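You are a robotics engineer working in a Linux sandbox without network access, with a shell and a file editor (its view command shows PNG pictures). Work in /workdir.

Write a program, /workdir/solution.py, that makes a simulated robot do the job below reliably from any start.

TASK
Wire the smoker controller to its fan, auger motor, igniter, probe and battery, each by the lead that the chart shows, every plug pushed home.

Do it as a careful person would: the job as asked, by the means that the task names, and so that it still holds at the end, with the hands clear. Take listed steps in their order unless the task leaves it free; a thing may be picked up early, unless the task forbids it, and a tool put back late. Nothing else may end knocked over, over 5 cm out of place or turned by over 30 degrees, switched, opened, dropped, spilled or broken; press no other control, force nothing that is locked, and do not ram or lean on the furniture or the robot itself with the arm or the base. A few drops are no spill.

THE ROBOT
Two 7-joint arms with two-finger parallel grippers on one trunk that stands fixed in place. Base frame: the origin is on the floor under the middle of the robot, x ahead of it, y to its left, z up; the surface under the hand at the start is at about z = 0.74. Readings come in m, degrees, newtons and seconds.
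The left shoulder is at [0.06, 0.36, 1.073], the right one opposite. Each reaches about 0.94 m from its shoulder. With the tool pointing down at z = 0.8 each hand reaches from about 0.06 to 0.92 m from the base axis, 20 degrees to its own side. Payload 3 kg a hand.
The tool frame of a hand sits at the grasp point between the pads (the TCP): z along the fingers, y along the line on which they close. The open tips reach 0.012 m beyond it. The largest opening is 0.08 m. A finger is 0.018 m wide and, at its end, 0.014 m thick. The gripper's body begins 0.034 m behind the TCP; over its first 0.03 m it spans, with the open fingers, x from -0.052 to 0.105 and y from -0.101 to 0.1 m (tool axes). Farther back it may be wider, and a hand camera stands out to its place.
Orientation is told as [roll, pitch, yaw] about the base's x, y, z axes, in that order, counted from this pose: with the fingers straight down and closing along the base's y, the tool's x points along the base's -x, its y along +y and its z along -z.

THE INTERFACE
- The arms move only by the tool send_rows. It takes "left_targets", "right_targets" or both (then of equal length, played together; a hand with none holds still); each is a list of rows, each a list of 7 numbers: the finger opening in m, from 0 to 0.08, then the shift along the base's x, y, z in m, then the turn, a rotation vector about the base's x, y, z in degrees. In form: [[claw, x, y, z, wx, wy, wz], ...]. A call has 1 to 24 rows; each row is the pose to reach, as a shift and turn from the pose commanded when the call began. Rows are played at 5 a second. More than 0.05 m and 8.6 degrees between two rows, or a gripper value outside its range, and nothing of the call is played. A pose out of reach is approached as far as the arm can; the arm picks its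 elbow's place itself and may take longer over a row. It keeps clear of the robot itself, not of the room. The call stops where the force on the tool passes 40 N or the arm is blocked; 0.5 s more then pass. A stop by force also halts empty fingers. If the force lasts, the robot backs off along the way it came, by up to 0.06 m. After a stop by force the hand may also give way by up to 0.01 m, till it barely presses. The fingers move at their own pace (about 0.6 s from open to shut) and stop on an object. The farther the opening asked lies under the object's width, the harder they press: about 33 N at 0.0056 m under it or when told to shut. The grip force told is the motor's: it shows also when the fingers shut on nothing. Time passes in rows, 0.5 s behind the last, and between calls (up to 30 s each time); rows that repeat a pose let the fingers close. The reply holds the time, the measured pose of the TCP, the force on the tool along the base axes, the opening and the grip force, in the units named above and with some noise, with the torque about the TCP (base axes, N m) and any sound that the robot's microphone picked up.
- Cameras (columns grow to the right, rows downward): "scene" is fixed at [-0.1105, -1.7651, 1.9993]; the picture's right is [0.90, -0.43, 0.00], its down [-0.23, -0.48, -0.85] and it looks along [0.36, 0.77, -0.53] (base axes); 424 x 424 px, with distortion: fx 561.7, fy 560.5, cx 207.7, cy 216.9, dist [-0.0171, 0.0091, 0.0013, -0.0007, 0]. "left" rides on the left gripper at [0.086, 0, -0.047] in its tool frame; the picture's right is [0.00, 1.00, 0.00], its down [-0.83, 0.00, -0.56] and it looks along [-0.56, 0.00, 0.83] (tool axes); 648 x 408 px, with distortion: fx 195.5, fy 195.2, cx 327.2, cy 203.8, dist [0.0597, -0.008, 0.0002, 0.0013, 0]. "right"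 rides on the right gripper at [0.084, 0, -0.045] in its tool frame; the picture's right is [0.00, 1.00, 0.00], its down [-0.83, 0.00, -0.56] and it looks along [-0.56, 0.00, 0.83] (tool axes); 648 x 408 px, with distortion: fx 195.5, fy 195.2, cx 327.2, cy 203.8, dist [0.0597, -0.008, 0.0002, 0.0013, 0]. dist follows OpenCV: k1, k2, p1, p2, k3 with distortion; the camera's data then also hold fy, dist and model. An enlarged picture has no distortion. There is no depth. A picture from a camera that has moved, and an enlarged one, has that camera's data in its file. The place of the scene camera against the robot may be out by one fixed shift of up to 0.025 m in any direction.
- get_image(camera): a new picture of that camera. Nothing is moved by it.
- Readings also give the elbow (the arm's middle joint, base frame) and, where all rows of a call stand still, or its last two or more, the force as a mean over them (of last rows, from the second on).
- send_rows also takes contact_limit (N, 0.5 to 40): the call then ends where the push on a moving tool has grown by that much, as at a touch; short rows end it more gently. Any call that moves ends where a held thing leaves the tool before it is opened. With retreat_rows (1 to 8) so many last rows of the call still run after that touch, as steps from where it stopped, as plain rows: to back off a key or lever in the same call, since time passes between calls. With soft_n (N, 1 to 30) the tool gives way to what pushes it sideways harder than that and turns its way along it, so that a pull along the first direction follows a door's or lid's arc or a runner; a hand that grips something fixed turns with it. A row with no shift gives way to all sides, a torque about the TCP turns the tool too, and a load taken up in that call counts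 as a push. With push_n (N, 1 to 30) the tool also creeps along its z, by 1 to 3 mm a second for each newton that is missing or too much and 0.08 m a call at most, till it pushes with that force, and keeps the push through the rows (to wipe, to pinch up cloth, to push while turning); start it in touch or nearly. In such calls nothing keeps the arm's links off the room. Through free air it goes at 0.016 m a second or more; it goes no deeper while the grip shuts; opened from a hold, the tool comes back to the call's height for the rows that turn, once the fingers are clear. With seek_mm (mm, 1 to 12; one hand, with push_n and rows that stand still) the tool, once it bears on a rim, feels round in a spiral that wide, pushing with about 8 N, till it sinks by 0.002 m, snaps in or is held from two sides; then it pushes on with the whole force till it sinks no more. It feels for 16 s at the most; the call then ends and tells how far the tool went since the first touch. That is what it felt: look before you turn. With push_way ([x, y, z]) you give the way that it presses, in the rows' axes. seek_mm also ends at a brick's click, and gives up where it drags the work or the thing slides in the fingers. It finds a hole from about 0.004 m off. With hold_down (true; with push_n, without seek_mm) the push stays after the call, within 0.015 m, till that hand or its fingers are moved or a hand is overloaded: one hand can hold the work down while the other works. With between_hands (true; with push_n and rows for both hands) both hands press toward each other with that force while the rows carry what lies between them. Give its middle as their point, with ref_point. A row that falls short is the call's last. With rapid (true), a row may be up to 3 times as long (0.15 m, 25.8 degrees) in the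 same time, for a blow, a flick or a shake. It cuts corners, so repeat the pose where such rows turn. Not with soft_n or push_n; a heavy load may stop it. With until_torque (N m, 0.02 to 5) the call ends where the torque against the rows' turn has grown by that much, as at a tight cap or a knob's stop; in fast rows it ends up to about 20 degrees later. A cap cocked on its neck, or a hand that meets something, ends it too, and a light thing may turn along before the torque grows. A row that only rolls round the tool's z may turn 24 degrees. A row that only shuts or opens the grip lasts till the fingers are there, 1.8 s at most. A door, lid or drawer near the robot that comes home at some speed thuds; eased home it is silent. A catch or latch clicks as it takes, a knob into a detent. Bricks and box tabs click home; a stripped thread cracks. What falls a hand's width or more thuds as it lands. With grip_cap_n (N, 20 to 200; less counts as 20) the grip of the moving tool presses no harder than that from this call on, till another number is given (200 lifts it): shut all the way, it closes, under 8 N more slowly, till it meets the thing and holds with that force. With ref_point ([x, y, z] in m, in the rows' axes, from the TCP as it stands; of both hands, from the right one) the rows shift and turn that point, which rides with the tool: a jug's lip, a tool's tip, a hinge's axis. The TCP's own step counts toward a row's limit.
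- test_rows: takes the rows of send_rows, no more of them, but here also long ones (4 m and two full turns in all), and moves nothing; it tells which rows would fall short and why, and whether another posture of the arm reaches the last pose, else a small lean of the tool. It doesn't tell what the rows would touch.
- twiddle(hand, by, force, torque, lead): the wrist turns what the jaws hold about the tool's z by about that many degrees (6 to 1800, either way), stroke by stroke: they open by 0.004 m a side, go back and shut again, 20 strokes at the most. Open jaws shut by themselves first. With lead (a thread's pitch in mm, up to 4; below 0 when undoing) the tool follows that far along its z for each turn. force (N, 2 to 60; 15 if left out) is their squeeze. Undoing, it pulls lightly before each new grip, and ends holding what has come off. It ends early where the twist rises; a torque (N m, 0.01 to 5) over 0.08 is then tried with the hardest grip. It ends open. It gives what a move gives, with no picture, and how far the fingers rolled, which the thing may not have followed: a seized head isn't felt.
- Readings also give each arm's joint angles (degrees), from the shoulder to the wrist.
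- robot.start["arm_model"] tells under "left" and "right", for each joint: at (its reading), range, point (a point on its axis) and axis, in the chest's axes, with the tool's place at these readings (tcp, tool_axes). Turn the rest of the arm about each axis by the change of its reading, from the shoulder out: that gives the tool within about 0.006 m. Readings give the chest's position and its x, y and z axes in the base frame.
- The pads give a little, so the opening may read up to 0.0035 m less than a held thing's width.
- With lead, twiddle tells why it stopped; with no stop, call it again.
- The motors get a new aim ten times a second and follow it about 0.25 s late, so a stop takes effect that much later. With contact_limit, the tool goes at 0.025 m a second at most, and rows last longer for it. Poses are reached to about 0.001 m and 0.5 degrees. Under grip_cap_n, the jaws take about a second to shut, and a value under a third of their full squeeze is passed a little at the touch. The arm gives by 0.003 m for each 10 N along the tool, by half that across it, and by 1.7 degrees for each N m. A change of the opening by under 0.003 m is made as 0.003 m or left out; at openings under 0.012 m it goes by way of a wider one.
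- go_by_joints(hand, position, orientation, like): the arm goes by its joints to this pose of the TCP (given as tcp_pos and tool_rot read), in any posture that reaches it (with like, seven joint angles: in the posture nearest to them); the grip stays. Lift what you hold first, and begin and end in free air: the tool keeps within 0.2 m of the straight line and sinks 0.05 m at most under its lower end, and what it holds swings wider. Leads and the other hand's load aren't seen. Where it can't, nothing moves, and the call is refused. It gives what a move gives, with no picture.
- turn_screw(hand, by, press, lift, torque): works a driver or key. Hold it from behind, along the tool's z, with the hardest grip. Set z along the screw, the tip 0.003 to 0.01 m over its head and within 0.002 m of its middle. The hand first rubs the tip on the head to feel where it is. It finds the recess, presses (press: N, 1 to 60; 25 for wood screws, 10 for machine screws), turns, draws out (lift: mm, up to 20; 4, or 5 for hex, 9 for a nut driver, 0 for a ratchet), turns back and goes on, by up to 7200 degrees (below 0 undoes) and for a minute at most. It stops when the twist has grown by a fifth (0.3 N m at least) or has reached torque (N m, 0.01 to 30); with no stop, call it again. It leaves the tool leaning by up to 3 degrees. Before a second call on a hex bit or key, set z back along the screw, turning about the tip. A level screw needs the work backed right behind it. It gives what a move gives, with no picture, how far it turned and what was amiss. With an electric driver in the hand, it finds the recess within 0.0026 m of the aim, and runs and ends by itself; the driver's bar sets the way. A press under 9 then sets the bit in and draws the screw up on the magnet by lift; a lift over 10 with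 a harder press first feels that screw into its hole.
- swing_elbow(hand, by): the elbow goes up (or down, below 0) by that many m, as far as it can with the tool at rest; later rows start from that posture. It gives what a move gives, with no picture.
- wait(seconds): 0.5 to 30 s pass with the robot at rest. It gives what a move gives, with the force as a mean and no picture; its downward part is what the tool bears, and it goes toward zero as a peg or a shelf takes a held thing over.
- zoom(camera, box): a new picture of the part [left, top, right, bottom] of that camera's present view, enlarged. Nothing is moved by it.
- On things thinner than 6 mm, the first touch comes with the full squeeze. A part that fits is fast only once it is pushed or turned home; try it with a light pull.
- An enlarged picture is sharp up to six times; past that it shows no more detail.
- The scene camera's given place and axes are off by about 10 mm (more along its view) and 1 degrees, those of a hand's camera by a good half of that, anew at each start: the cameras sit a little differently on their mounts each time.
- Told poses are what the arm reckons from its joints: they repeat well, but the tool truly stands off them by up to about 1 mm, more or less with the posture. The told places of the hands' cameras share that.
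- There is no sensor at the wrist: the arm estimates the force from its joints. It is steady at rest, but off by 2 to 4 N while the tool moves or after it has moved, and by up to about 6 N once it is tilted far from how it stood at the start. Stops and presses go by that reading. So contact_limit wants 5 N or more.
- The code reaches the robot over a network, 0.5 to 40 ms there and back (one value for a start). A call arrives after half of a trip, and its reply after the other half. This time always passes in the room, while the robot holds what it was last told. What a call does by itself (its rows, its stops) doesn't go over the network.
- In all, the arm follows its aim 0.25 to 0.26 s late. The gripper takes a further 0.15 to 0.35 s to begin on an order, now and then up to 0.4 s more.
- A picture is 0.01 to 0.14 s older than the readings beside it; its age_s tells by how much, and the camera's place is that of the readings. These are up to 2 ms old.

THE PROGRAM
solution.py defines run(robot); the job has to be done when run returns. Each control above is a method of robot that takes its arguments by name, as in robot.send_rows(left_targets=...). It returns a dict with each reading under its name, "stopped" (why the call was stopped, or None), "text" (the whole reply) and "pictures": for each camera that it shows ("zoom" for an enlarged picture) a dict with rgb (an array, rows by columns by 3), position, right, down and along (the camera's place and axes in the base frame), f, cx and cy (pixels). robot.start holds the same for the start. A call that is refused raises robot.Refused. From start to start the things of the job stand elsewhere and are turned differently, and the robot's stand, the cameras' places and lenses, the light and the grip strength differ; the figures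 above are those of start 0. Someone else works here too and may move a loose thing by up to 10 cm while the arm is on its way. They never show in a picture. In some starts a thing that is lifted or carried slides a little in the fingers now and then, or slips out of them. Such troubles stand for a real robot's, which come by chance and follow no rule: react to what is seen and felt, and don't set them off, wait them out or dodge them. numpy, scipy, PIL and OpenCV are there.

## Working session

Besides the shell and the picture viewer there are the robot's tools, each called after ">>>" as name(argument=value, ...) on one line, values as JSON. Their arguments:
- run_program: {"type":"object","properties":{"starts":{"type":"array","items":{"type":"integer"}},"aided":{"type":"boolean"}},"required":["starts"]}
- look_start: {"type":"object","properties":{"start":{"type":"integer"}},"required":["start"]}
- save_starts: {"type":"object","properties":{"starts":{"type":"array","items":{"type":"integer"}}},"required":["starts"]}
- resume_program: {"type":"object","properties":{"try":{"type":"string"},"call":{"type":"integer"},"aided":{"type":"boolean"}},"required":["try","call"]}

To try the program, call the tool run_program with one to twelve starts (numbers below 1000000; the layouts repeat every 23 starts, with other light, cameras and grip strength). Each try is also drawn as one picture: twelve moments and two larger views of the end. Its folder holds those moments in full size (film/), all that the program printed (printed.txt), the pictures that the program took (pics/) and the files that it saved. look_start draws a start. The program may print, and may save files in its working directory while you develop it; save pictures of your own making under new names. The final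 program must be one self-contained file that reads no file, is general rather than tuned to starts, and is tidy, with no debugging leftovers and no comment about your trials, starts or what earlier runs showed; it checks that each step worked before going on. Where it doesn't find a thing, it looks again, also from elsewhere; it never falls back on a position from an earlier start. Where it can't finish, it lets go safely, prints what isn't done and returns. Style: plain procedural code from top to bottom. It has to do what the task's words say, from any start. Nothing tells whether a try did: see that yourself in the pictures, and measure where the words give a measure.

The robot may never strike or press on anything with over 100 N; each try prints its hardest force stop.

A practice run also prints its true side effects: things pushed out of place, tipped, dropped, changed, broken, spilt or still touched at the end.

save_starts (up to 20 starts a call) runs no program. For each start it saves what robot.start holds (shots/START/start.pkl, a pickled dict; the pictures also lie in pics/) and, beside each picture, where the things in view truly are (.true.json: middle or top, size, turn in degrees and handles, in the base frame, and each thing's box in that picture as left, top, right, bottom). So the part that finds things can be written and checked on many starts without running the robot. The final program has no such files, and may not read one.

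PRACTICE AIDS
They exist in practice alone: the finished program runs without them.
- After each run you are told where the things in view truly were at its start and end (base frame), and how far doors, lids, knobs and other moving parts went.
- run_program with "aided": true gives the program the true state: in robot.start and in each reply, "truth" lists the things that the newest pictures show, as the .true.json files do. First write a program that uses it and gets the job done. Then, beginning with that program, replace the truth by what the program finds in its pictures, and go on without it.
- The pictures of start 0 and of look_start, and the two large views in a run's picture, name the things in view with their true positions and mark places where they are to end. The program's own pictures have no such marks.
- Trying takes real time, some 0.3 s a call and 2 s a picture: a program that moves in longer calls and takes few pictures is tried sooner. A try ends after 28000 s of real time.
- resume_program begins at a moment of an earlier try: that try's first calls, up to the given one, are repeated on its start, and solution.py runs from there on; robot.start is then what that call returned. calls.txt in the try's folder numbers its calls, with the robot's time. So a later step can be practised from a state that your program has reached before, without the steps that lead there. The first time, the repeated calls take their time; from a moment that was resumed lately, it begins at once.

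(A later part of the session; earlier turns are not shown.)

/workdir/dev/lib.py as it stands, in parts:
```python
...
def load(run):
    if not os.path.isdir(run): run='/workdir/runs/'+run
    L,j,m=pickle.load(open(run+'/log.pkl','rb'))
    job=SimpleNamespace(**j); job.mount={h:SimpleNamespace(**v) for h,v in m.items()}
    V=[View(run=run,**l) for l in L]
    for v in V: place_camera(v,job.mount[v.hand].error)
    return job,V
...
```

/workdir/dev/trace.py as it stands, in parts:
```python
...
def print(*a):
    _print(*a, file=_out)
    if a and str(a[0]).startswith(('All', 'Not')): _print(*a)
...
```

```bash
cd /workdir; cat src/h_insert.py; cat dev/mk.sh dev/brief.py dev/seq.py dev/trace.py dev/log.py
```

```text
# ---------------------------------------------------------------- plugging in

def sight_socket(job, grip):
    """With the held plug just under its socket, see the ring. Gives the pose that brings the plug home, or None."""
    hand, socket = grip.hand, job.sockets[grip.socket]
    if not move(job, {hand: [shifted(socket_pose(job, grip.socket, 0.026), -UP * 0.02)]}, STEADY, settle=2):
        return None
    job.aim[hand] = measured_pose(job, hand)
    view = look(job, hand, corners(job.aim[hand][:3], job.left * 0.025, UP * 0.026))
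    rings = on_plane(view, find_rings(view, socket, job.left, 0.016, 0.016, 0.00025), socket, job.inward)
    return shifted(socket_pose(job, grip.socket, 0.0), rings[0] - socket if len(rings) == 1 else 0 * socket)


def press(job, hand, steps, **options):
    """Push the held plug at the panel while the hand goes through the poses. Tells whether it snapped home."""
    before = len(job.heard)
    play(job, {hand: steps}, push_n=PUSH, push_way=job.inward.tolist(), **options)
    job.aim[hand] = measured_pose(job, hand)
    return "snap" in job.heard[before:]


def rocked(job, start, pivot, by):
    """A pose that leans more by so many degrees, turned about the pivot."""
    arm = Rotation.from_rotvec(-by * job.left, degrees=True).apply(start[:3] - pivot)
    return pose(pivot + arm, start[3], start[4] + by, start[5])


def push_in(job, grip, home):
    """Feel for the hole and push; rock a plug that sticks in it. Tells whether it snapped home."""
    hand = grip.hand
    if not move(job, {hand: [shifted(home, -job.inward * 0.024), shifted(home, -job.inward * 0.012)]}, SLOW, settle=1):
        return False
    if press(job, hand, [job.aim[hand]] * 2, seek_mm=4):
        return True
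    if (job.aim[hand] - home)[:3] @ job.inward < PIN_IN or not holding(job, grip):
        return False
    return any(press(job, hand, [rocked(job, job.aim[hand], job.sockets[grip.socket], by * part)
                                 for part in (0.0, 0.0, 0.25, 0.5, 0.75, 1.0, 1.0, 1.0)], soft_n=6)
               for by in (10, -16))


def plug_in(job, scene, grip):
    """Bring the held plug to its socket and push it home; if that fails, lay it down again."""
    hand = grip.hand
    start, goal = at_height(job, job.aim[hand], CARRY), at_height(job, socket_pose(job, grip.socket, 0.045), CARRY)
    turned = start + (goal - start) * min(0.12 / np.linalg.norm((goal - start)[:3]), 1.0)
    turned[3] = goal[3]
    sighted = sight_socket(job, grip) if carry(job, grip, [start, turned, goal]) else None
    if sighted is not None:
        aside = job.bias[hand]
        for _ in range(2):
            snapped = holding(job, grip) and push_in(job, grip, shifted(sighted, aside))
            depth = (job.aim[hand] - sighted)[:3] @ job.inward
            if depth > PIN_IN:
                aside = np.clip((job.aim[hand] - sighted)[:3] - depth * job.inward, -0.004, 0.004)
            if snapped:
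                job.bias[hand], job.misses = (job.bias[hand] + aside) / 2, dict.fromkeys(HANDS, 0)
                job.home[grip.socket], grip.home = grip, pose(job.aim[hand][:3], job.ahead)
                rise(job, hand)
                return
            move(job, {hand: [shifted(job.aim[hand], -job.inward * (0.024 + depth))]}, CREEP)
        job.misses[hand] += 1
    job.tried.append(grip.pose)
    put_down(job, grip, resting_pose(job, scene, grip))


def unplug(job, socket):
    """Pull a plug out again and lay it where it was taken, so that its lead can be laid out anew."""
    grip = job.home[socket]
    hand, above = grip.hand, shifted(grip.home, UP * 0.025 - job.inward * 0.003)
    job.opening[hand] = PLUG_OPENING
    if (hover_over(job, hand, shifted(grip.home, -job.inward * 0.04)) and move(job, {hand: [above]}, STEADY)
            and move(job, {hand: [grip.home]}, CREEP, settle=1)):
        set_fingers(job, hand, 0.0)
        if holding(job, grip) and move(job, {hand: [shifted(grip.home, -job.inward * 0.026)]}, CREEP) and holding(job, grip):
            del job.home[socket]
            job.tried, job.moves[grip.lead], job.misses = [grip.pose] * 2, 0, dict.fromkeys(HANDS, 0)
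            put_down(job, grip, grip.pose)
            return
    rise(job, hand)


def check_sockets(job):
    """Look at the panel, and count every socket whose hole can be seen as open again."""
    job.heard = ""
    move(job, {hand: [pose(on_panel(job, 0.12, 0.22 * side, 0.13), job.ahead, 25)] for hand, side in SIDE.items()}, settle=1)
    for hand, side in SIDE.items():
        for aside, reach in ((0.0, 0.12), (0.3 * side, 0.18)):
            middle = on_panel(job, 0, aside, 0)
            view = look(job, hand, corners(middle, job.left * reach, UP * 0.045))
            for ring in on_plane(view, find_rings(view, middle, job.left, reach + 0.04, 0.04), job.middle, job.inward):
                gaps = np.linalg.norm(job.sockets - ring, axis=1)
                if gaps.min() < 0.006:
                    job.home.pop(np.argmin(gaps), None)


#!/bin/bash
# usage: mk.sh [experiment file]  -> solution.py with dev logging
cd /workdir
if [ -n "$1" ]; then cat src/[a-y]_*.py dev/log.py $1 > solution.py; else cat src/[a-z]_*.py dev/log.py dev/trace.py > solution.py; fi
python3 -m py_compile solution.py && echo built
# compact trace: brief.py RUN [first survey] [last]
import sys,re
L=open('/workdir/runs/%s/trace.txt'%sys.argv[1]).read().splitlines()
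a=int(sys.argv[2]) if len(sys.argv)>2 else 0; b=int(sys.argv[3]) if len(sys.argv)>3 else 999
n=-1; out=''
for l in L:
    if l.startswith('SURVEY'):
        n+=1
        if a<=n<=b: out+='\n%d %s %s:'%(n,l.split()[1],l.split()[5][0])
        continue
    if not a<=n<=b: continue
    w=l.split()
    if w[0]=='direct': out+=' d'+w[1]
    elif w[0]=='take': out+=' | %s %s %s %s c%s'%(w[1][:4],w[2][0],w[3][0].upper(),('body' if w[4]=='body' else w[5]),w[w.index('cost')+1])
    elif w[0]=='shut': out+=(' %s %s'%(w[1],w[2]) if abs(float(w[2][2:]))>1.5 or not(0.002<float(w[1][2:])<0.0032 or 0.011<float(w[1][2:])<0.0126) else '')
    elif w[0]=='plug_in': out+=' ->%s %s'%(w[2],w[4])
    elif w[0]=='push': out+=' %s(%s %s %s)%s%s'%(w[1][0],w[2],w[3],w[4],' %ss'%w[8] if int(w[8])>6 else '',' SNAP' if 'snap' in l else '')
    elif w[0]=='!!':
        m=re.search(r'at (\d+) N',l); out+=' !!%s %s'%(w[1],m.group(1)+'N' if m else ' '.join(w[3:])[:90])
    elif w[0] in('place','ring'): pass
    else: out+=' '+' '.join(w)[:70]
print(out)
# usage: seq.py RUN first last [step mm] -> tmp/m.png : top-down mosaics of the surveys with the actions that followed
exec(open('/workdir/dev/lib.py').read())
import re
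run=sys.argv[1]; job,V=load(run)
first,last=int(sys.argv[2]),int(sys.argv[3]); mm=float(sys.argv[4]) if len(sys.argv)>4 else 2.0
L,R=(float(sys.argv[5]),float(sys.argv[6])) if len(sys.argv)>5 else (0.56,-0.52)
lines=open('/workdir/runs/%s/trace.txt'%run).read().splitlines()
S=[i for i,l in enumerate(lines) if l.startswith('SURVEY')]
def mosaic(views):
    st=mm/1000
    pts=grid(on_panel(job,-0.01,L,0.003-SOCKET_HEIGHT),-job.left*st,-job.inward*st,int((L-R)/st),int(0.31/st))
    out=np.zeros((*pts.shape[:2],3),np.uint8); near=np.full(pts.shape[:2],np.inf)
    for v in views:
        im,ins=resample(v,pts,cv2.GaussianBlur(v.rgb,(0,0),0.5*mm)); d=np.where(ins,np.linalg.norm(pts-v.origin,axis=2),np.inf)
        out[d<near]=im[d<near]; near=np.minimum(near,d)
    return out
def px(o,l): return (int((L-l)*1000/mm),int((o+0.01)*1000/mm))
ims=[]
for n in range(first,min(last+1,len(S))):
    i=S[n]; v=int(re.search(r' v(\d+)',lines[i]).group(1)); im=mosaic(V[v:v+4])
    txt='%d v%d'%(n,v)
    for l in lines[i+1:S[n+1] if n+1<len(S) else None]:
        m=re.search(r'\(([\d.]+) ([+-][\d.]+) h(-?\d+)\)',l)
        if m and (l.startswith(' take') or l.startswith('   place')):
            o,a,h=map(float,m.groups()); c=(255,255,0) if l.startswith(' take') else (0,255,255)
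            p=px(o,a); q=px(o-0.03*np.cos(np.radians(h)),a+0.03*np.sin(np.radians(h)))
            cv2.circle(im,p,3,c,1); cv2.line(im,p,q,c,1)
            if l.startswith(' take'): txt+=' '+' '.join(l.split()[2:5])
        if 'plug_in' in l: txt+=' ->'+l.split()[2]
        if 'snap' in l: txt+=' OK'
        if 'thud' in l: txt+=' THUD'
        if '-> None' in l: txt+=' none'
    cv2.putText(im,txt,(2,im.shape[0]-4),0,0.45,(255,255,255),1)
    ims.append(np.pad(im,((1,1),(1,1),(0,0))))
cols=max(1,1650//ims[0].shape[1]); cols=min(cols,len(ims))
while len(ims)%cols: ims.append(ims[0]*0)
cv2.imwrite('/workdir/tmp/m.png',np.vstack([np.hstack(ims[k:k+cols]) for k in range(0,len(ims),cols)])[...,::-1])
print(len(S),'surveys')
# ======== dev tracing
import io, builtins, inspect
np.set_printoptions(precision=3, suppress=True, linewidth=200)
NAMES = ['orange', 'red', 'purple', 'green', 'white']
_out = open('trace.txt', 'w', buffering=1)
_print = builtins.print
def print(*a):
    _print(*a, file=_out)
    if a and str(a[0]).startswith(('All', 'Not')): _print(*a)
def _pp(job, p):
    o, l, u = panel_place(job, p[:3]); return '(%.3f %+.3f h%.0f)' % (o, l, p[3])
NCALL = [0]
class _R:
    def __init__(s, r): s._r = r; s.start = r.start; s.Refused = r.Refused
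    def __getattr__(s, n):
        f = getattr(s._r, n)
        def g(**k):
            NCALL[0] += 1
            r = f(**k)
            h = [l for l in r['text'].splitlines() if l.startswith('heard') and 'snap' not in l or 'short' in l]
            st = r.get('stopped') or ''
            if (st and 'it sank and bears' not in st) or h: print('   !! #%d t%.0f' % (NCALL[0], r.get('t', 0)), st[:160], [x[:170] for x in h])
            return r
        return g
_run = run
def run(robot):
    return _run(_R(robot))
_move = move
def move(job, paths, *a, **k):
    ok = _move(job, paths, *a, **k)
    if not ok: print('   move failed', inspect.stack()[1].function, {h: np.round((job.aim[h] - p[-1]) * [1000, 1000, 1000, 1, 1, 1]) for h, p in paths.items()})
    return ok
_map = map_table
def map_table(job, views):
    scene = _map(job, views)
    print('SURVEY #%d v%d t%.0f lead %s home %s' % (NCALL[0], views[0].index, job.reading['t'], NAMES[job.lead], sorted(job.home)),
          ' '.join(NAMES[p.lead][0] + _pp(job, np.r_[p.middle, p.heading]) for ps in scene.plugs for p in ps))
    return scene
_take = take
def take(job, scene, g, aim):
    print(' take', inspect.stack()[2].function, NAMES[g.lead], g.hand, 'body' if hasattr(g, 'socket') else 'cable s=%.2f o=%.3f' % (2 * LEG - g.hang, g.opening), _pp(job, g.pose), 'cost %.2f' % g.cost, '#%d v%d' % (NCALL[0], len(LOG)))
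    if hasattr(g, 'goal'): print('   place', _pp(job, np.r_[g.goal[:3], g.pointing]), 'hand %.0f' % g.goal[3])
    m = _take(job, scene, g, aim)
    if not m: print('   -> None')
    return m
_sf = set_fingers
def set_fingers(job, hand, o):
    w = _sf(job, hand, o)
    if o == 0: print('   shut w=%.4f z=%.1f F' % (w, (measured_pose(job, hand)[2] - job.table - TOUCH) * 1000), force_on(job, hand))
    return w
_pg = plugging_grip
def plugging_grip(job, scene):
    g = _pg(job, scene); print('   direct %.2f' % (g.cost if g else np.inf)); return g
_pi = plug_in
def plug_in(job, scene, g):
    print('   plug_in socket', g.socket, '#%d v%d' % (NCALL[0], len(LOG))); return _pi(job, scene, g)
_ss = sight_socket
_S = [None]
def sight_socket(job, g):
    h = _S[0] = _ss(job, g)
    if h is not None: print('   ring', np.round((h - socket_pose(job, g.socket, 0))[:3] * 1000, 1), 'bias', np.round(job.bias[g.hand] * 1000, 1))
    return h
_press = press
def press(job, hand, steps, **k):
    t = job.reading['t']; s = _press(job, hand, steps, **k)
    print('   push %s %.1f %.1f %.1f lean %.0f dt %.0f' % ('seek' if 'seek_mm' in k else 'rock', *((job.aim[hand] - _S[0])[:3] * 1000), job.aim[hand][4], job.reading['t'] - t), 'snap' if s else '')
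    return s
_un = unplug
def unplug(job, s):
    print('   UNPLUG', s, '#%d' % NCALL[0]); return _un(job, s)
_cs = check_sockets
def check_sockets(job):
    _cs(job); print('   CHECK', sorted(job.home), 't%.0f' % job.reading['t'])


# ======== dev logging
import pickle, os, time
_look = look
LOG = []
def look(job, hand, points):
    view = _look(job, hand, points)
    import inspect
    view.tag = inspect.stack()[1].function
    view.index = len(LOG)
    view.t = job.reading['t']
    os.makedirs('v', exist_ok=True)
    cv2.imwrite('v/%03d.png' % view.index, view.rgb[..., ::-1])
    LOG.append({k: v for k, v in vars(view).items() if k != 'rgb'} | {'aim': job.aim[hand].copy(), 'width': job.reading[hand + '_width']})
    pickle.dump((LOG, {k: v for k, v in vars(job).items() if k not in ('robot', 'reading', 'mount', 'map')},
                 {h: {k: (v if k != 'lens' else {a: b for a, b in v.items() if a != 'rgb'}) for k, v in vars(m).items()} for h, m in job.mount.items()}), open('log.pkl', 'wb'))
    return view
```

```bash
cd /workdir; ls runs | tail -20; for r in runs/016*; do echo $r; done; cat dev/lib.py dev/dry.py dev/state.py
```

```text
012_start17
012_start2
013_start0
013_start13
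013_start16
013_start17
013_start2
013_start4
014_start16
015_start16
016_start0
016_start10
016_start12
016_start13
016_start15
016_start16
016_start17
016_start4
016_start6
016_start8
runs/016_start0
runs/016_start10
runs/016_start12
runs/016_start13
runs/016_start15
runs/016_start16
runs/016_start17
runs/016_start4
runs/016_start6
runs/016_start8
import pickle,glob,sys,os
exec(''.join(open(f).read() for f in sorted(glob.glob('/workdir/src/[a-y]_*.py'))))
sys.path.insert(0,'/workdir/dev')
from mont import mont
np.set_printoptions(precision=4,suppress=True,linewidth=200)
class View(SimpleNamespace):
    @property
    def rgb(self):
        if '_rgb' not in self.__dict__: self._rgb=cv2.imread('%s/v/%03d.png'%(self.run,self.index))[...,::-1].copy()
        return self._rgb
def load(run):
    if not os.path.isdir(run): run='/workdir/runs/'+run
    L,j,m=pickle.load(open(run+'/log.pkl','rb'))
    job=SimpleNamespace(**j); job.mount={h:SimpleNamespace(**v) for h,v in m.items()}
    V=[View(run=run,**l) for l in L]
    for v in V: place_camera(v,job.mount[v.hand].error)
    return job,V
def show(ims,cols=4,w=480,labels=None,flip=False,out='/workdir/tmp/m.png'):
    o=[]
    for k,im in enumerate(ims):
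        im=(im[::-1,::-1] if flip else im).copy()
        if labels is not None: cv2.putText(im,str(labels[k]),(4,int(22*im.shape[1]/w)),0,0.6*im.shape[1]/w,(255,255,0),max(1,int(1.5*im.shape[1]/w)))
        o.append(im)
    mont(o,cols,out,w)
# dry.py RUN a b : what the present planner would do on the logged surveys of a run
exec(open('/workdir/dev/lib.py').read())
exec(open('/workdir/src/z_run.py').read())
import re,time
N=['orange','red','purple','green','white']
def pp(p): o,l,u=panel_place(job,p[:3]); return '(%.3f %+.3f h%.0f)'%(o,l,p[3])
def move_lead(job,scene,g): print('  lift',N[g.lead][0],g.hand[0],pp(g.pose),'->',pp(np.r_[g.goal[:3],g.pointing]),'hand %.0f c%.2f'%(g.goal[3],g.cost),end='')
def take(job,scene,g,aim): print('  plug',g.hand[0],pp(g.pose),'->',g.socket,'c%.2f'%g.cost,end='')
def unplug(job,s): print('  unplug',end='')
run=sys.argv[1]; job,V=load(run)
S=[l for l in open('/workdir/runs/%s/trace.txt'%run) if l.startswith('SURVEY')]
for n in eval(sys.argv[2]):
    l=S[n]; v=int(re.search(r' v(\d+)',l).group(1)); job.lead=N.index(l.split()[5]); job.home=dict.fromkeys(eval(re.search(r'home (\[.*?\])',l).group(1)))
    job.tried,job.moves,job.misses=[],[0]*5,dict.fromkeys(HANDS,0)
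    t=time.time(); scene=map_table(job,V[v:v+4]); print(n,N[job.lead][0],[len(p) for p in scene.plugs],end='')
    g=plugging_grip(job,scene); print(' d%.2f'%(g.cost if g else np.inf),end='')
    make_room(job,scene) or advance(job,scene,0); print('  %.1fs'%(time.time()-t))
# state.py RUN -> prints python source that rebuilds the job of that run (for resume experiments)
import sys,pickle,base64,numpy as np
from types import SimpleNamespace
L,j,m=pickle.load(open('/workdir/runs/%s/log.pkl'%sys.argv[1],'rb'))
def plain(v):
    if isinstance(v,np.ndarray): return ('A',v.tolist())
    if isinstance(v,np.generic): return v.item()
    if isinstance(v,dict): return {k:plain(x) for k,x in v.items()}
    if isinstance(v,list): return [plain(x) for x in v]
    if isinstance(v,tuple): return tuple(plain(x) for x in v)
    return v
keep=('shoulder','free','left','inward','ahead','middle','table','sockets','ports','colours')
print('_STATE=%r'%(plain(({k:j[k] for k in keep},m)),))
print('''
def _un(v):
    if isinstance(v,tuple) and len(v)==2 and isinstance(v[0],str) and v[0]=='A': return np.array(v[1])
    if isinstance(v,dict): return {k:_un(x) for k,x in v.items()}
    if isinstance(v,list): return [_un(x) for x in v]
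    if isinstance(v,tuple): return tuple(_un(x) for x in v)
    return v
def restore(robot,home,lead):
    j,m=_un(_STATE)
    job=SimpleNamespace(robot=robot,reading=robot.start,heard='',aim={},home=set(home),lead=lead,failed=[],moves=[0]*5,**j)
    job.mount={h:SimpleNamespace(**v) for h,v in m.items()}
    for v in job.mount.values(): v.lens['rgb']=np.zeros((408,648,3),np.uint8)
    job.aim={h:measured_pose(job,h) for h in HANDS}
    job.opening={h:(0.0 if robot.start[h+'_gripper_force']>5 else robot.start[h+'_width']) for h in HANDS}
    return job
''')
```

```bash
cd /workdir; cat src/b_panel.py src/c_chart.py
```

```text
# ---------------------------------------------------------------- the sockets

def find_rings(view, middle, left, reach, height, step=0.0005, least=0.8):
    """Pixels of the socket rings on the upright plane through middle that runs along left."""
    corner = middle + left * reach + UP * height
    plane = grid(corner, -left * step, -UP * step, int(2 * reach / step), int(2 * height / step))
    image, inside = resample(view, plane)
    grey = image.astype(np.float32).mean(axis=2)
    half = int(np.ceil(RING_RADIUS / step))
    radius = np.hypot(*np.mgrid[-half:half + 1, -half:half + 1]) * step
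    window = (radius < RING_RADIUS - 0.0015).astype(np.float32)
    window /= window.sum()
    pattern = np.clip((radius - HOLE_RADIUS) / 0.0016 + 0.5, 0, 1)
    pattern -= (pattern * window).sum()
    pattern = (pattern * window / np.sqrt((pattern ** 2 * window).sum())).astype(np.float32)
    mean = cv2.filter2D(grey, -1, window)
    spread = np.sqrt(np.maximum(cv2.filter2D(grey * grey, -1, window) - mean * mean, 0) + (0.04 * mean + 1) ** 2)
    score = cv2.filter2D(grey, -1, pattern) / spread
    score[~ndimage.minimum_filter(inside, 2 * half + 1, mode="constant")] = 0
    found = []
    for row, column in np.argwhere((score > least) & (score == ndimage.maximum_filter(score, 2 * half))):
        right, down = ((a - c) / (2 * (a - 2 * b + c)) for a, b, c in
                       (score[row, column - 1:column + 2], score[row - 1:row + 2, column]))
        found.append(plane[row, column] - (left * right + UP * down) * step)
    return project(view, np.array(found).reshape(-1, 3))


def row_of_five(view, pixels, height):
    """The five evenly spaced rings of the controller, from left to right, or None."""
    points = on_plane(view, pixels, UP * height, UP)
    best, best_error = None, 0.004
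    for i, j in combinations(np.argsort(-points[:, 1]), 2):
        span = points[j] - points[i]
        if abs(np.linalg.norm(span) / (4 * SOCKET_PITCH) - 1) < 0.12 and abs(span[0]) < 0.5 * abs(span[1]):
            gaps = np.linalg.norm(points[i] + np.outer(np.linspace(0, 1, 5), span) - points[:, None], axis=2)
            if gaps.min(axis=0).max() < best_error:
                best, best_error = pixels[gaps.argmin(axis=0)], gaps.min(axis=0).max()
    return best


def set_panel(job, sockets):
    """The panel's frame from its sockets, of which the controller's are the first five."""
    left = np.linalg.svd(sockets[:, :2] - sockets[:, :2].mean(axis=0))[2][0]
    job.left = np.r_[left * np.sign(left[1]), 0.0]
    job.inward = np.cross(job.left, UP)
    job.ahead = heading_of(job.inward)
    job.middle = sockets[:5].mean(axis=0)
    job.table = job.middle[2] - SOCKET_HEIGHT
    job.sockets = sockets


def on_panel(job, out, left, up):
    """The point that lies so far in front of, to the left of and above the controller's middle socket."""
    return job.middle + np.stack(np.broadcast_arrays(out, left, up), axis=-1) @ [-job.inward, job.left, UP]


def panel_place(job, points):
    """How far points lie in front of, to the left of and above the controller's middle socket."""
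    shift = points - job.middle
    return -shift @ job.inward, shift @ job.left, shift[..., 2]


def find_controller(job):
    """Look along the table, from several places if need be, for the controller's row of sockets."""
    height = TABLE_GUESS + SOCKET_HEIGHT
    across = np.array([0.0, 1.0, 0.0])
    for x, y, z in ((0.62, 0.0, 1.02), (0.58, 0.12, 0.96), (0.58, -0.12, 0.96), (0.50, 0.0, 1.0)):
        move(job, {hand: [pose([x, y + 0.22 * SIDE[hand], z], 0, 35)] for hand in HANDS}, settle=1)
        for offset in (0.04, 0.2, -0.12):
            for hand in HANDS:
                middle = np.array([x + 0.18, y + offset * SIDE[hand], height])
                view = look(job, hand, corners(middle, across * 0.21, UP * 0.08))
                row = row_of_five(view, find_rings(view, middle, across, 0.3, 0.1, 0.0008, 0.7), height)
                if row is not None:
                    set_panel(job, on_plane(view, row, UP * height, UP))
                    return
    raise CannotFinish("the controller was not found")


def adjust(job, sightings, sockets, caution):
    """Fit the sockets' places and both cameras' mounts to sightings (view, socket numbers, pixels)."""
    def misses(values):
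        points, errors = values[12:].reshape(-1, 3), dict(zip(HANDS, values[:12].reshape(2, 6)))
        parts = [values[:12] * caution, (points - sockets).ravel() * 0.002,
                 (points[:, 2] - points[:5, 2].mean()) * 0.1]
        for view, numbers, pixels in sightings:
            place_camera(view, errors[view.hand])
            scale = np.linalg.norm(points[numbers] - view.origin, axis=1, keepdims=True) / view.focal
            parts.append(((project(view, points[numbers]) - pixels) * scale).ravel())
        return np.concatenate(parts) * 1000

    guess = np.r_[job.mount["left"].error, job.mount["right"].error, sockets.ravel()]
    values = least_squares(misses, guess, loss="soft_l1", f_scale=0.3, x_scale=0.01).x
    for hand, error in zip(HANDS, values[:12].reshape(2, 6)):
        job.mount[hand].error = error
    set_panel(job, values[12:].reshape(-1, 3))
    return np.percentile(np.abs(misses(values)[12 + 4 * len(sockets):]), 90) / 1000


def device_sockets(job, rings, gate):
    """Places in the controller's row, besides its own sockets, where several views show a ring."""
    points = np.vstack([on_plane(view, pixels, job.middle, job.inward) for view, pixels in rings])
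    points = points[(np.abs(points[:, 2] - job.middle[2]) < gate)
                    & (np.abs((points - job.middle) @ job.left) > 2.8 * SOCKET_PITCH)]
    points = points[np.argsort(-points @ job.left)]
    groups = np.split(points, np.flatnonzero(-np.diff(points @ job.left) > 0.025) + 1)
    return np.array([np.median(group, axis=0) for group in groups if len(group) >= 3]).reshape(-1, 3)


def fit_panel(job, rings):
    """Match the rings seen to sockets and fit, ever more strictly. Tells whether all ten agree well."""
    rows = [(view, row_of_five(view, pixels, job.middle[2])) for view, pixels in rings]
    rows = [(view, np.arange(5), row) for view, row in rows if row is not None]
    if len({view.hand for view, _, _ in rows}) < 2:
        return False
    miss = adjust(job, rows, job.sockets[:5], 0.06)
    for gate in (0.019, 0.014, 0.006):
        for view, _ in rings:
            place_camera(view, job.mount[view.hand].error)
        sockets = np.vstack([job.sockets[:5], device_sockets(job, rings, gate)])
        sightings = []
        for view, pixels in rings:
            gaps = np.linalg.norm(on_plane(view, pixels, job.middle, job.inward)[:, None] - sockets, axis=2)
            near, numbers = np.nonzero(gaps < gate)
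            sightings.append((view, numbers, pixels[near]))
        miss = adjust(job, sightings, sockets, 0.02)
    return len(job.sockets) == 10 and miss < 0.001


def calibrate(job):
    """See the sockets from differently turned hands; that gives their places and the cameras' mounts."""
    stations = [(0.14, 0.22, 0.13, 25, 30, 0), (0.10, 0.21, 0.16, 35, 0, 0), (0.10, 0.21, 0.13, 0, 15, 24),
                (0.09, 0.23, 0.08, -20, 30, 0), (0.13, 0.22, 0.12, 20, 28, -24)]
    rings = []
    for extra in (0.0, 0.03, -0.02):
        for out, aside, up, turn, lean, roll in stations:
            move(job, {hand: [pose(on_panel(job, out + abs(extra), (aside + extra) * side, up),
                                   job.ahead - turn * side, lean, roll * side)]
                       for hand, side in SIDE.items()}, settle=1)
            for hand, side in SIDE.items():
                for aside, reach in ((0.0, 0.12), (0.3 * side, 0.18)):
                    middle = on_panel(job, 0, aside, 0)
                    view = look(job, hand, corners(middle, job.left * reach, UP * 0.045))
                    rings.append((view, find_rings(view, middle, job.left, reach + 0.04, 0.04)))
        if fit_panel(job, rings):
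            return [view for view, _ in rings]
    raise CannotFinish("the ten sockets were not found")


# ---------------------------------------------------------------- labels and chart

def word_scores(image, heights):
    """How well each port's name, light on dark or dark on light, fits somewhere in a picture."""
    grey = cv2.GaussianBlur(image.astype(np.float32).mean(axis=2), (0, 0), 1.2)
    scores = np.zeros(len(PORTS))
    for number, word in enumerate(PORTS):
        canvas = cv2.putText(np.zeros((80, 400), np.uint8), word, (10, 62), cv2.FONT_HERSHEY_SIMPLEX, 2, 255, 7)
        x, y, width, height = cv2.boundingRect(canvas)
        for size, stretch in product(heights, np.arange(0.9, 1.32, 0.04)):
            shape = cv2.resize(canvas[y:y + height, x:x + width].astype(np.float32),
                               (int(size * stretch * width / height), size), interpolation=cv2.INTER_AREA)
            shape = cv2.GaussianBlur(np.pad(shape, ((2, 2), (4, 4))), (0, 0), 1.2)
            if shape.shape[1] < grey.shape[1]:
                fit = np.abs(cv2.matchTemplate(grey, shape, cv2.TM_CCOEFF_NORMED)).max()
                scores[number] = max(scores[number], fit)
    return scores


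def match_words(scores):
    """For each port, the picture that shows its name; None if a name is not clearly there."""
    ports, pictures = linear_sum_assignment(-np.transpose(scores))
    return pictures if np.asarray(scores)[pictures, ports].min() > 0.7 else None


def read_labels(job, views):
    """For each port, the numbers of the controller's socket and of the device's socket with its name."""
    scores = []
    for socket in job.sockets:
        plane = grid(socket + job.left * 0.032 + UP * 0.025, -job.left * 0.0005, -UP * 0.0005, 128, 34)
        showing = sorted((view for view in views if resample(view, plane)[1].all()),
                         key=lambda view: np.linalg.norm(socket - view.origin) / view.focal
                         / (unit(socket - view.origin) @ job.inward) ** 2)
        scores.append(np.max([word_scores(resample(view, plane)[0], range(13, 24, 2)) for view in showing[:3]], axis=0))
    controller, devices = match_words(scores[:5]), match_words(scores[5:])
    if controller is None or devices is None:
        raise CannotFinish("the labels of the sockets could not be read")
    return [[int(a), int(b) + 5] for a, b in zip(controller, devices)]


def chroma(ratio):
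    """The tint of a colour that is given as a ratio to its ground, as a complex number."""
    return ratio @ np.exp(2j * np.pi / 3 * np.arange(3)) / np.maximum(ratio.sum(axis=-1), 0.3)


def find_bars(image):
    """The left and right ends of the chart's coloured bars in an upright picture, from top to bottom."""
    smooth = cv2.GaussianBlur(image, (0, 0), 1.0)
    tint = np.abs(chroma((smooth + 6.0) / (cv2.medianBlur(smooth, 41) + 6.0)))
    labels, _ = ndimage.label(cv2.morphologyEx(np.uint8(tint > 0.13), cv2.MORPH_OPEN, np.ones((2, 7), np.uint8)))
    bars = []
    for number, (rows, columns) in enumerate(ndimage.find_objects(labels), 1):
        y, x = np.nonzero(labels[rows, columns] == number)
        if 60 < x.max() < 300 and 0.015 < len(x) / x.max() ** 2 < 0.12:
            ends = np.array([0, x.max()])
            bars.append(np.c_[ends + columns.start, np.polyval(np.polyfit(x, y, 1), ends) + rows.start])
    stacks = [[bar for bar in bars if (np.abs(bar - other) < (other[1, 0] - other[0, 0]) * np.array([0.35, 0.9])).all()]
              for other in bars]
    return np.array(sorted(max(stacks, key=len, default=[]), key=lambda bar: bar[0, 1]))


def chart_colours(image):
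    """For each port, the colour of the bar beside its name, as a ratio to the paper; or None."""
    bars = find_bars(image)
    if len(bars) < 3:
        return None
    gaps = np.diff(bars[:, :, 1].mean(axis=1))
    rows = np.r_[0, np.cumsum(np.round(gaps / max(gaps.min(), 5)))]
    flat = np.array([[(120 + 160 * end, 34 * (row + 2.5)) for end in (0, 1)] for row in rows])
    mapping = cv2.findHomography(bars.reshape(-1, 2), flat.reshape(-1, 2))[0]
    if mapping is None:
        return None
    strips = cv2.warpPerspective(image, mapping, (280, 34 * 9), borderMode=cv2.BORDER_REPLICATE).reshape(9, 34, 280, 3)
    found = match_words([word_scores(strip[:, :124], range(13, 20, 2)) for strip in strips])
    if found is None or np.ptp(found) != len(PORTS) - 1:
        return None
    paper = np.median(strips[found, :8, 124:136], axis=(0, 1, 2))
    return [(np.median(strips[row, 16:19, 130:270], axis=(0, 1)) + 1) / (paper + 1) for row in found]


def read_chart(job):
    """Look behind the panel, from several places if need be, and read the colour of each port's lead."""
    for out, aside, up in ((0.17, 0.2, 0.28), (0.12, 0.16, 0.33), (0.2, 0.3, 0.25)):
        move(job, {hand: [pose(on_panel(job, out, aside * side, up), job.ahead, 35)] for hand, side in SIDE.items()},
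             settle=1)
        for offset, hand in product((0.06, 0.26, -0.14, 0.46, -0.34), HANDS):
            middle = on_panel(job, -0.28, offset, 0.1)
            view = look(job, hand, corners(middle, job.left * 0.3, UP * 0.17))
            plane = grid(middle + job.left * 0.3 + UP * 0.17, -job.left * 0.001, -UP * 0.001, 600, 340)
            colours = chart_colours(resample(view, plane)[0])
            if colours is not None:
                return colours
    raise CannotFinish("the chart could not be read")
```

```bash
cd /workdir; for s in 8 12 17; do echo "=== $s"; python3 dev/brief.py 016_start$s | cut -c1-260; done
```

```text
=== 8

0 #39 o: | make r R s=0.23 c0.91
1 #55 o: | make g L s=0.23 c1.36
2 #71 o: d11.94 | adva o L s=0.22 c0.79
3 #87 o: d0.00 | wire o L body c0.00 ->5 v46 s(4.5 -1.4 -0.2) SNAP
4 #104 o: d0.00 | wire o L body c0.00 ->0 v52 s(2.7 -1.5 -0.8) SNAP
5 #121 r: | make w R s=0.23 c0.97
6 #137 r: dinf | adva r R s=0.22 c0.46
7 #153 r: d0.21 | wire r R body c0.21 ->1 v68 s(1.8 1.7 0.8) SNAP
8 #170 r: dinf
9 #175 r: dinf UNPLUG 1 #175 w=0.0117 z=39.2 !!#180 ['heard: pop'] CHECK [0, 5] t305
10 #194 r: d1.41 | adva r R s=0.23 c0.38
11 #210 r: d1.40 | wire r R body c1.40 ->1 v91 s(2.0 1.8 0.7) SNAP
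12 #227 r: dinf
13 #232 r: dinf UNPLUG 1 #232 w=0.0117 z=39.2 !!#237 ['heard: pop'] CHECK [0, 5] t395
14 #251 r: d1.40 | adva r R s=0.23 c0.39
15 #267 r: d1.41 | wire r R body c1.41 ->1 v114 s(2.2 1.9 0.8) SNAP
16 #284 r: dinf
17 #289 r: dinf UNPLUG 1 #289 w=0.0117 z=39.7 !!#294 ['heard: pop'] CHECK [0, 5] t483
18 #308 r: d1.40 | adva r R s=0.22 c0.44
19 #324 r: d1.41 | wire r R body c1.41 ->1 v137 s(1.5 2.2 0.7) SNAP
20 #341 r: dinf
21 #346 r: dinf UNPLUG 1 #346 w=0.0120 z=38.9 !!#351 ['heard: pop'] CHECK [0, 5] t572
22 #365 r: d1.40 | adva r R s=0.23 c0.42
23 #381 r: d1.40 | wire r R body c1.40 ->1 v160 s(1.6 1.8 0.8) SNAP
24 #398 r: dinf
25 #403 r: dinf UNPLUG 1 #403 w=0.0120 z=39.2 !!#408 ['heard: pop'] CHECK [0, 5] t663
26 #422 r: d1.40 | adva r R s=0.23 c0.40
27 #438 r: d1.40 | wire r R body c1.40 ->1 v183 s(1.5 1.9 0.8) SNAP
28 #455 r: dinf
29 #460 r: dinf UNPLUG 1 #460 w=0.0120 z=38.9 !!#465 ['heard: pop'] CHECK [0, 5] t750
30 #479 r: d1.41 | adva r R s=0.23 c0.41
31 #495 r: d1.40 | wire r R body c1.40 ->1 v206 s(1.7 1.9 1.1) 8s SNAP
32 #512 r: dinf
33 #517 r: dinf UNPLUG 1 #517 w=0.0120 z=39.2 !!#522 ['heard: pop'] CHECK [0, 5] t843
34 #536 r: d1.41 | adva r R s=0.23 c0.38
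35 #552 r: d1.40 | wire r R body c1.40 ->1 v229 s(1.2 1.8 0.8) SNAP
36 #569 r: dinf
37 #574 r: dinf UNPLUG 1 #574 w=0.0117 z=39.2 !!#579 ['heard: pop'] CHECK [0, 5] t929
38 #593 r: dinf | adva r R s=0.23 c0.39
39 #609 r: d1.40 | wire r R body c1.40 ->1 v252 s(1.2 1.9 0.9) SNAP
40 #626 r: dinf
41 #631 r: dinf UNPLUG 1 #631 w=0.0120 z=39.3 !!#636 ['heard: pop'] CHECK [0, 5] t1017
42 #650 r: d1.40 | adva r R s=0.23 c0.38
43 #666 r: d0.20 | wire r R body c0.20 ->1 v275 s(1.7 2.0 0.7) SNAP
44 #683 r: dinf Not done: AUGER, IGNITER, PROBE, POWER (the AUGER lead could not be pl
=== 12

0 #39 o: | make r R s=0.23 c0.77
1 #55 o: | make g L s=0.23 c1.61
2 #71 o: | make g L s=0.23 c1.71
3 #87 o: d9.60 | adva o L s=0.22 c0.57
4 #103 o: d0.00 | wire o L body c0.00 ->5 v51 s(2.7 0.7 0.2) SNAP
5 #120 o: d0.00 | wire o L body c0.00 ->0 v57 s(3.5 0.7 -0.4) SNAP
6 #137 r: d7.95 | adva r R s=0.23 c0.43
7 #153 r: dinf | adva r R s=0.22 c0.37
8 #169 r: dinf | adva r R s=0.19 c0.65 !!#176 ['right hand out of reach, approached as far as the arm can: row 7 (row 7: the arm is stre move failed carry {'right': array([ -3., -10., 1., -1., 0., -0.])}
9 #185 r: dinf | adva r L s=0.06 c3.59 -> None
10 #194 r: dinf | adva r R s=0.23 c0.40 -> None
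11 #203 r: dinf | adva r R s=0.22 c0.90
12 #219 r: | make p R s=0.05 c2.97 w=0.0035 z=2.2
13 #236 r: d6.98 | adva r L s=0.23 c0.75 -> None
14 #245 r: d6.93 | adva r L s=0.18 c1.18
15 #261 r: d2.29 | wire r L body c2.29 ->6 v108 s(4.4 0.5 0.0) 7s SNAP
16 #278 r: dinf
17 #283 r: dinf UNPLUG 6 #283 w=0.0117 z=38.8 !!#288 ['heard: pop'] CHECK [0, 5] t530
18 #302 r: d2.89 | adva r L s=0.19 c0.87
19 #318 r: dinf | adva r L s=0.07 c4.05 -> None
20 #327 r: dinf | adva r L s=0.06 c3.82 -> None
21 #336 r: dinf | adva r L s=0.04 c5.35 -> None
22 #345 r: dinf | adva r L s=0.06 c5.99 -> None
23 #354 r: dinf | adva r L s=0.08 c5.86 -> None
24 #363 r: dinf | adva r L s=0.07 c4.50 -> None
25 #372 r: dinf | adva r L s=0.07 c5.44 -> None
26 #381 r: dinf | adva r L s=0.06 c6.16 -> None
27 #390 r: dinf | adva r L s=0.05 c6.88 -> None
28 #399 r: dinf | adva r L s=0.05 c6.76 -> None
29 #408 r: dinf | adva r L s=0.07 c7.73 -> None
30 #417 r: dinf | adva r L s=0.06 c7.78 -> None
31 #426 r: dinf | adva r L s=0.05 c7.64 -> None
32 #435 r: dinf | adva r L s=0.05 c8.73 -> None
33 #444 r: dinf | adva r L s=0.05 c8.85 -> None
34 #453 r: dinf | adva r L s=0.07 c9.22 -> None
35 #462 r: dinf | adva r L s=0.06 c9.42 -> None
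36 #471 r: dinf | adva r L s=0.06 c9.85 -> None
37 #480 r: dinf | adva r L s=0.04 c9.82 -> None
38 #489 r: dinf | adva r L s=0.05 c11.58 -> None
39 #498 r: dinf | adva r L s=0.05 c11.48 -> None
40 #507 r: dinf | adva r L s=0.07 c11.53 -> None
41 #516 r: dinf | adva r L s=0.06 c11.73 -> None
42 #525 r: dinf | adva r L s=0.04 c12.27 -> None
43 #534 r: dinf | adva r L s=0.07 c13.19 -> None
44 #543 r: dinf | adva r L s=0.05 c11.75 -> None
45 #552 r: dinf | adva r L s=0.05 c13.90 -> None Not done: AUGER, IGNITER, PROBE, POWER (the AUGER lead could not be pl
=== 17

0 #39 o: | make p R s=0.21 c0.64
1 #55 o: | make r L s=0.23 c1.08
2 #71 o: | make g L s=0.21 c2.98
3 #87 o: | make o L s=0.22 c1.13
4 #103 o: d2.31 | adva o L s=0.23 c0.53
5 #119 o: d0.00 | wire o L body c0.00 ->0 v56 s(1.9 -0.2 -0.9) SNAP
6 #136 o: d0.00 | wire o L body c0.00 ->5 v62 s(3.5 0.0 -0.4) SNAP
7 #153 r: dinf | adva r L s=0.23 c0.40 w=0.0020 z=1.3
8 #169 r: d0.00 | wire r L body c0.00 ->1 v73 s(2.1 -0.4 -0.0) SNAP
9 #186 r: d0.00 | wire r L body c0.00 ->6 v79 s(1.9 -0.3 -0.4) SNAP
10 #203 p: | make g L s=0.23 c0.99 w=0.0020 z=1.3
11 #220 p: | make w R s=0.23 c1.27
12 #236 p: d8.34 | adva p R s=0.23 c0.39
13 #252 p: d0.77 | wire p L body c0.77 ->3 v100 s(2.7 -0.4 -0.4) SNAP
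14 #269 p: d0.00 | wire p L body c0.00 ->7 v106 s(3.8 -0.6 -0.1) SNAP
15 #286 g: dinf | adva g L s=0.23 c1.57
16 #302 g: dinf | adva g R s=0.23 c1.55
17 #318 g: dinf | adva g R s=0.21 c1.65
18 #334 g: dinf | adva g R s=0.21 c1.60
19 #350 g: dinf | adva g R s=0.21 c2.03
20 #366 g: dinf | adva g R s=0.22 c1.99 w=0.0040 z=1.0
21 #382 g: dinf | adva g R s=0.20 c1.63
22 #398 g: d0.29 | wire g R body c0.29 ->8 v147 s(3.9 0.9 1.5) SNAP
23 #415 g: dinf
24 #420 g: dinf UNPLUG 8 #420 w=0.0120 z=40.0 !!#425 ['heard: pop'] CHECK [0, 1, 3, 5, 6, 7] t772
25 #439 g: d1.29 | adva g R s=0.23 c1.28
26 #455 g: dinf | adva g R s=0.22 c1.73 w=0.0020 z=1.1
27 #471 g: dinf | adva g R s=0.20 c1.60 w=0.0020 z=1.2
28 #487 g: dinf | adva g R s=0.18 c2.09 w=0.0000 z=7.1 -> None
29 #498 g: dinf | adva g R s=0.18 c2.47
30 #514 g: d1.80 | wire g R body c1.80 w=0.0115 z=3.2 ->8 v190 s(0.3 0.8 0.5) r(-0.2 0.7 -1.4) r(6.2 0.7 4.1) SNAP move failed rise {'right': array([ 6., -2., 2., -0., 0., 0.])}
31 #533 g: dinf
32 #538 g: dinf UNPLUG 8 #538 w=0.0118 z=42.5 !!#543 ['heard: pop'] CHECK [0, 1, 3, 5, 6, 7] t973
33 #557 g: d3.19 | adva g R s=0.22 c1.31
34 #573 g: dinf | adva g R s=0.22 c1.29
35 #589 g: d0.13 | wire g R body c0.13 ->8 v218 s(2.9 0.9 1.8) SNAP
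36 #606 g: dinf
37 #611 g: dinf UNPLUG 8 #611 w=0.0115 z=40.2 !!#616 ['heard: pop'] CHECK [0, 1, 3, 5, 6, 7] t1087
38 #630 g: d1.56 | adva g R s=0.23 c1.29
39 #646 g: d1.28 | wire g R body c1.28 ->8 v241 s(1.9 0.7 1.8) SNAP
40 #663 g: dinf
41 #668 g: dinf UNPLUG 8 #668 w=0.0115 z=40.2 !!#673 ['heard: pop'] CHECK [0, 1, 3, 5, 6, 7] t1171
42 #687 g: d1.45 | adva g R s=0.23 c1.23
43 #703 g: d1.24 | wire g R body c1.24 ->8 v264 s(2.5 1.4 1.8) SNAP
44 #720 g: dinf
45 #725 g: dinf UNPLUG 8 #725 w=0.0118 z=40.0 !!#730 ['heard: pop'] CHECK [0, 1, 3, 5, 6, 7] t1256
46 #744 g: d1.41 | adva g R s=0.23 c1.25 !!#748 40N w=0.0045 z=1.3
47 #760 g: d1.34 | wire g R body c1.34 ->8 v287 s(3.4 0.7 1.7) SNAP
48 #777 g: dinf
49 #782 g: dinf UNPLUG 8 #782 w=0.0115 z=40.4 !!#787 ['heard: pop'] CHECK [0, 1, 3, 5, 6, 7] t1341
50 #801 g: d1.57 | adva g R s=0.23 c1.24
51 #817 g: d1.26 | wire g R body c1.26 ->8 v310 s(2.6 0.6 1.7) SNAP
52 #834 g: dinf
53 #839 g: dinf UNPLUG 8 #839 w=0.0115 z=40.2 !!#844 ['heard: pop'] CHECK [0, 1, 3, 5, 6, 7] t1424
54 #858 g: d1.43 | adva g R s=0.23 c1.26 Not done: PROBE, POWER (the PROBE lead could not be plugged in).
```

```bash
cd /workdir; python3 dev/seq.py 016_start8 4 13 1.6 0.5 -0.3
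```

```text
45 surveys
```

View /workdir/tmp/m.png

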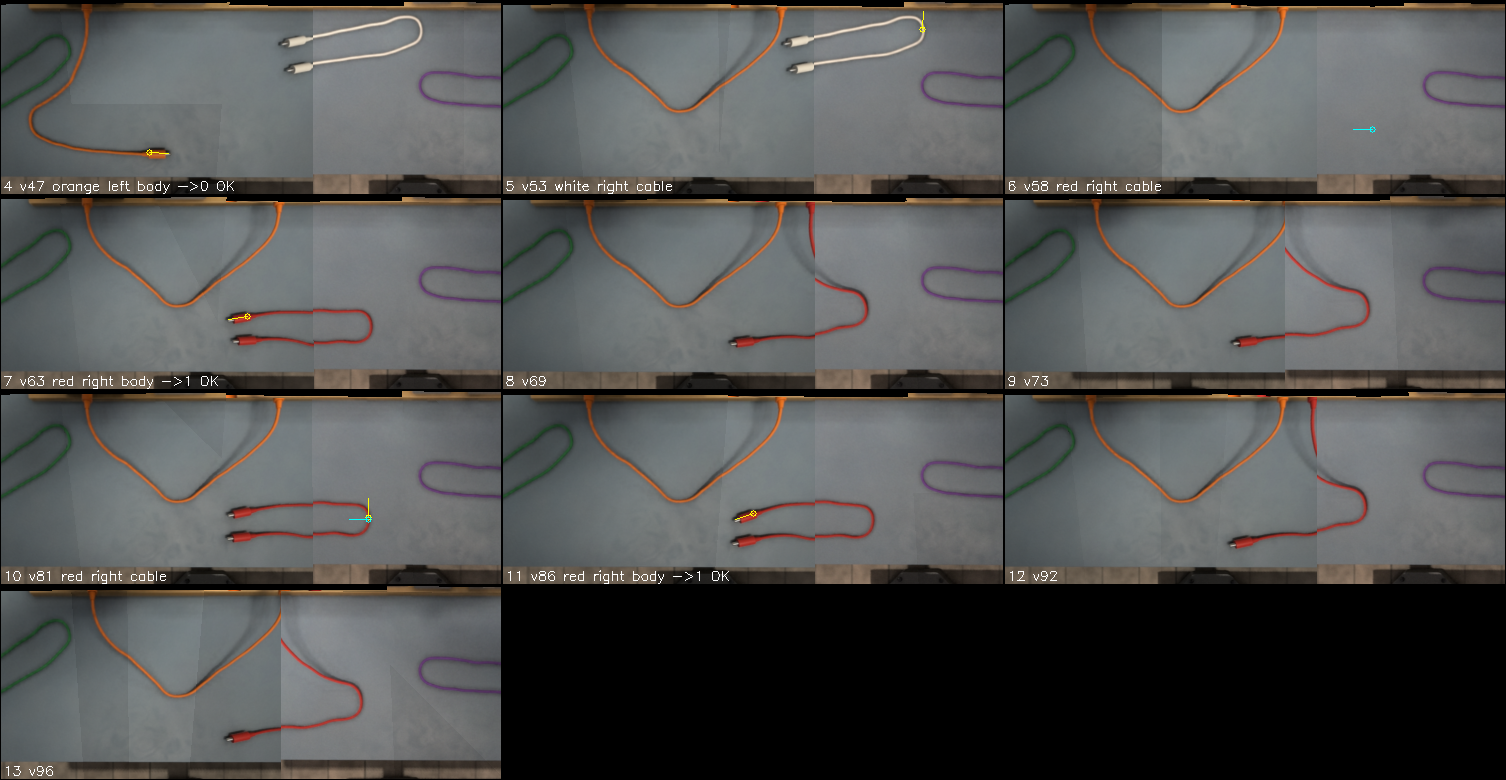

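```bash
cd /workdir; python3 -c "
import pickle,numpy as np
s=pickle.load(open('shots/0/start.pkl','rb'))
np.set_printoptions(precision=4,suppress=True)
for h in ('left','right'):
    m=s['arm_model'][h]
    for k,v in m.items(): print(h,k,np.array(v).tolist())
print([k for k in s])
"; grep -n "limit" runs/016_start6/trace.txt | head -8 | cut -c1-400; grep -n "limit" runs/016_start4/trace.txt | head -8| cut -c1-400; python3 dev/seq.py 016_start12 5 20 2 0.66 -0.4
```

```text
left at [17.66, -12.34, 6.45, 135.32, 1.63, 56.97, 23.18]
left range [[-164.0, 164.0], [-99.0, 99.0], [-164.0, 164.0], [6.0, 174.0], [-164.0, 164.0], [-33.0, 179.0], [-209.0, 119.0]]
left point [[0.06, 0.36, 0.0], [0.06, 0.36, 0.0], [-0.0043, 0.3805, 0.3087], [0.0692, 0.3474, 0.3262], [0.4058, 0.2014, 0.1859], [0.4058, 0.2014, 0.1859], [0.4867, 0.167, 0.0789]]
left axis [[0.0, 0.0, -1.0], [0.3033, 0.9529, 0.0], [0.2036, -0.0648, -0.9769], [0.406, 0.9135, 0.024], [-0.7712, 0.3284, 0.5453], [0.3919, 0.92, 0.0001], [0.0002, -0.0002, 1.0]]
left slides [False, False, False, False, False, False, False]
left tcp [0.4867, 0.167, -0.0211]
left tool_axes [[-1.0, -0.0018, 0.0002], [-0.0018, 1.0, 0.0002], [-0.0002, 0.0002, -1.0]]
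right at [-0.96, -9.27, -0.11, 123.11, -0.03, 66.19, -1.09]
right range [[-164.0, 164.0], [-99.0, 99.0], [-164.0, 164.0], [6.0, 174.0], [-164.0, 164.0], [-33.0, 179.0], [-209.0, 119.0]]
right point [[0.06, -0.36, 0.0], [0.06, -0.36, 0.0], [0.0091, -0.3591, 0.3119], [0.0905, -0.3607, 0.3252], [0.475, -0.3678, 0.2455], [0.475, -0.3678, 0.2455], [0.563, -0.3695, 0.1384]]
right axis [[0.0, 0.0, 1.0], [0.0167, 0.9999, 0.0], [-0.1611, 0.0027, 0.9869], [0.0187, 0.9998, 0.0003], [0.9146, -0.017, -0.4041], [0.0185, 0.9998, -0.0002], [-0.0004, -0.0001, -1.0]]
right slides [False, False, False, False, False, False, False]
right tcp [0.5629, -0.3695, 0.0384]
right tool_axes [[-1.0, -0.0004, 0.0004], [-0.0004, 1.0, -0.0001], [-0.0004, -0.0001, -1.0]]
['stopped', 'text', 't', 'left_tcp_pos', 'left_tool_rot', 'left_wrist_force', 'left_wrist_torque', 'left_width', 'left_gripper_force', 'left_joint angles', 'left_elbow', 'right_tcp_pos', 'right_tool_rot', 'right_wrist_force', 'right_wrist_torque', 'right_width', 'right_gripper_force', 'right_joint angles', 'right_elbow', 'chest position', 'chest axes', 'pictures', 'arm_model']
46 surveys
```

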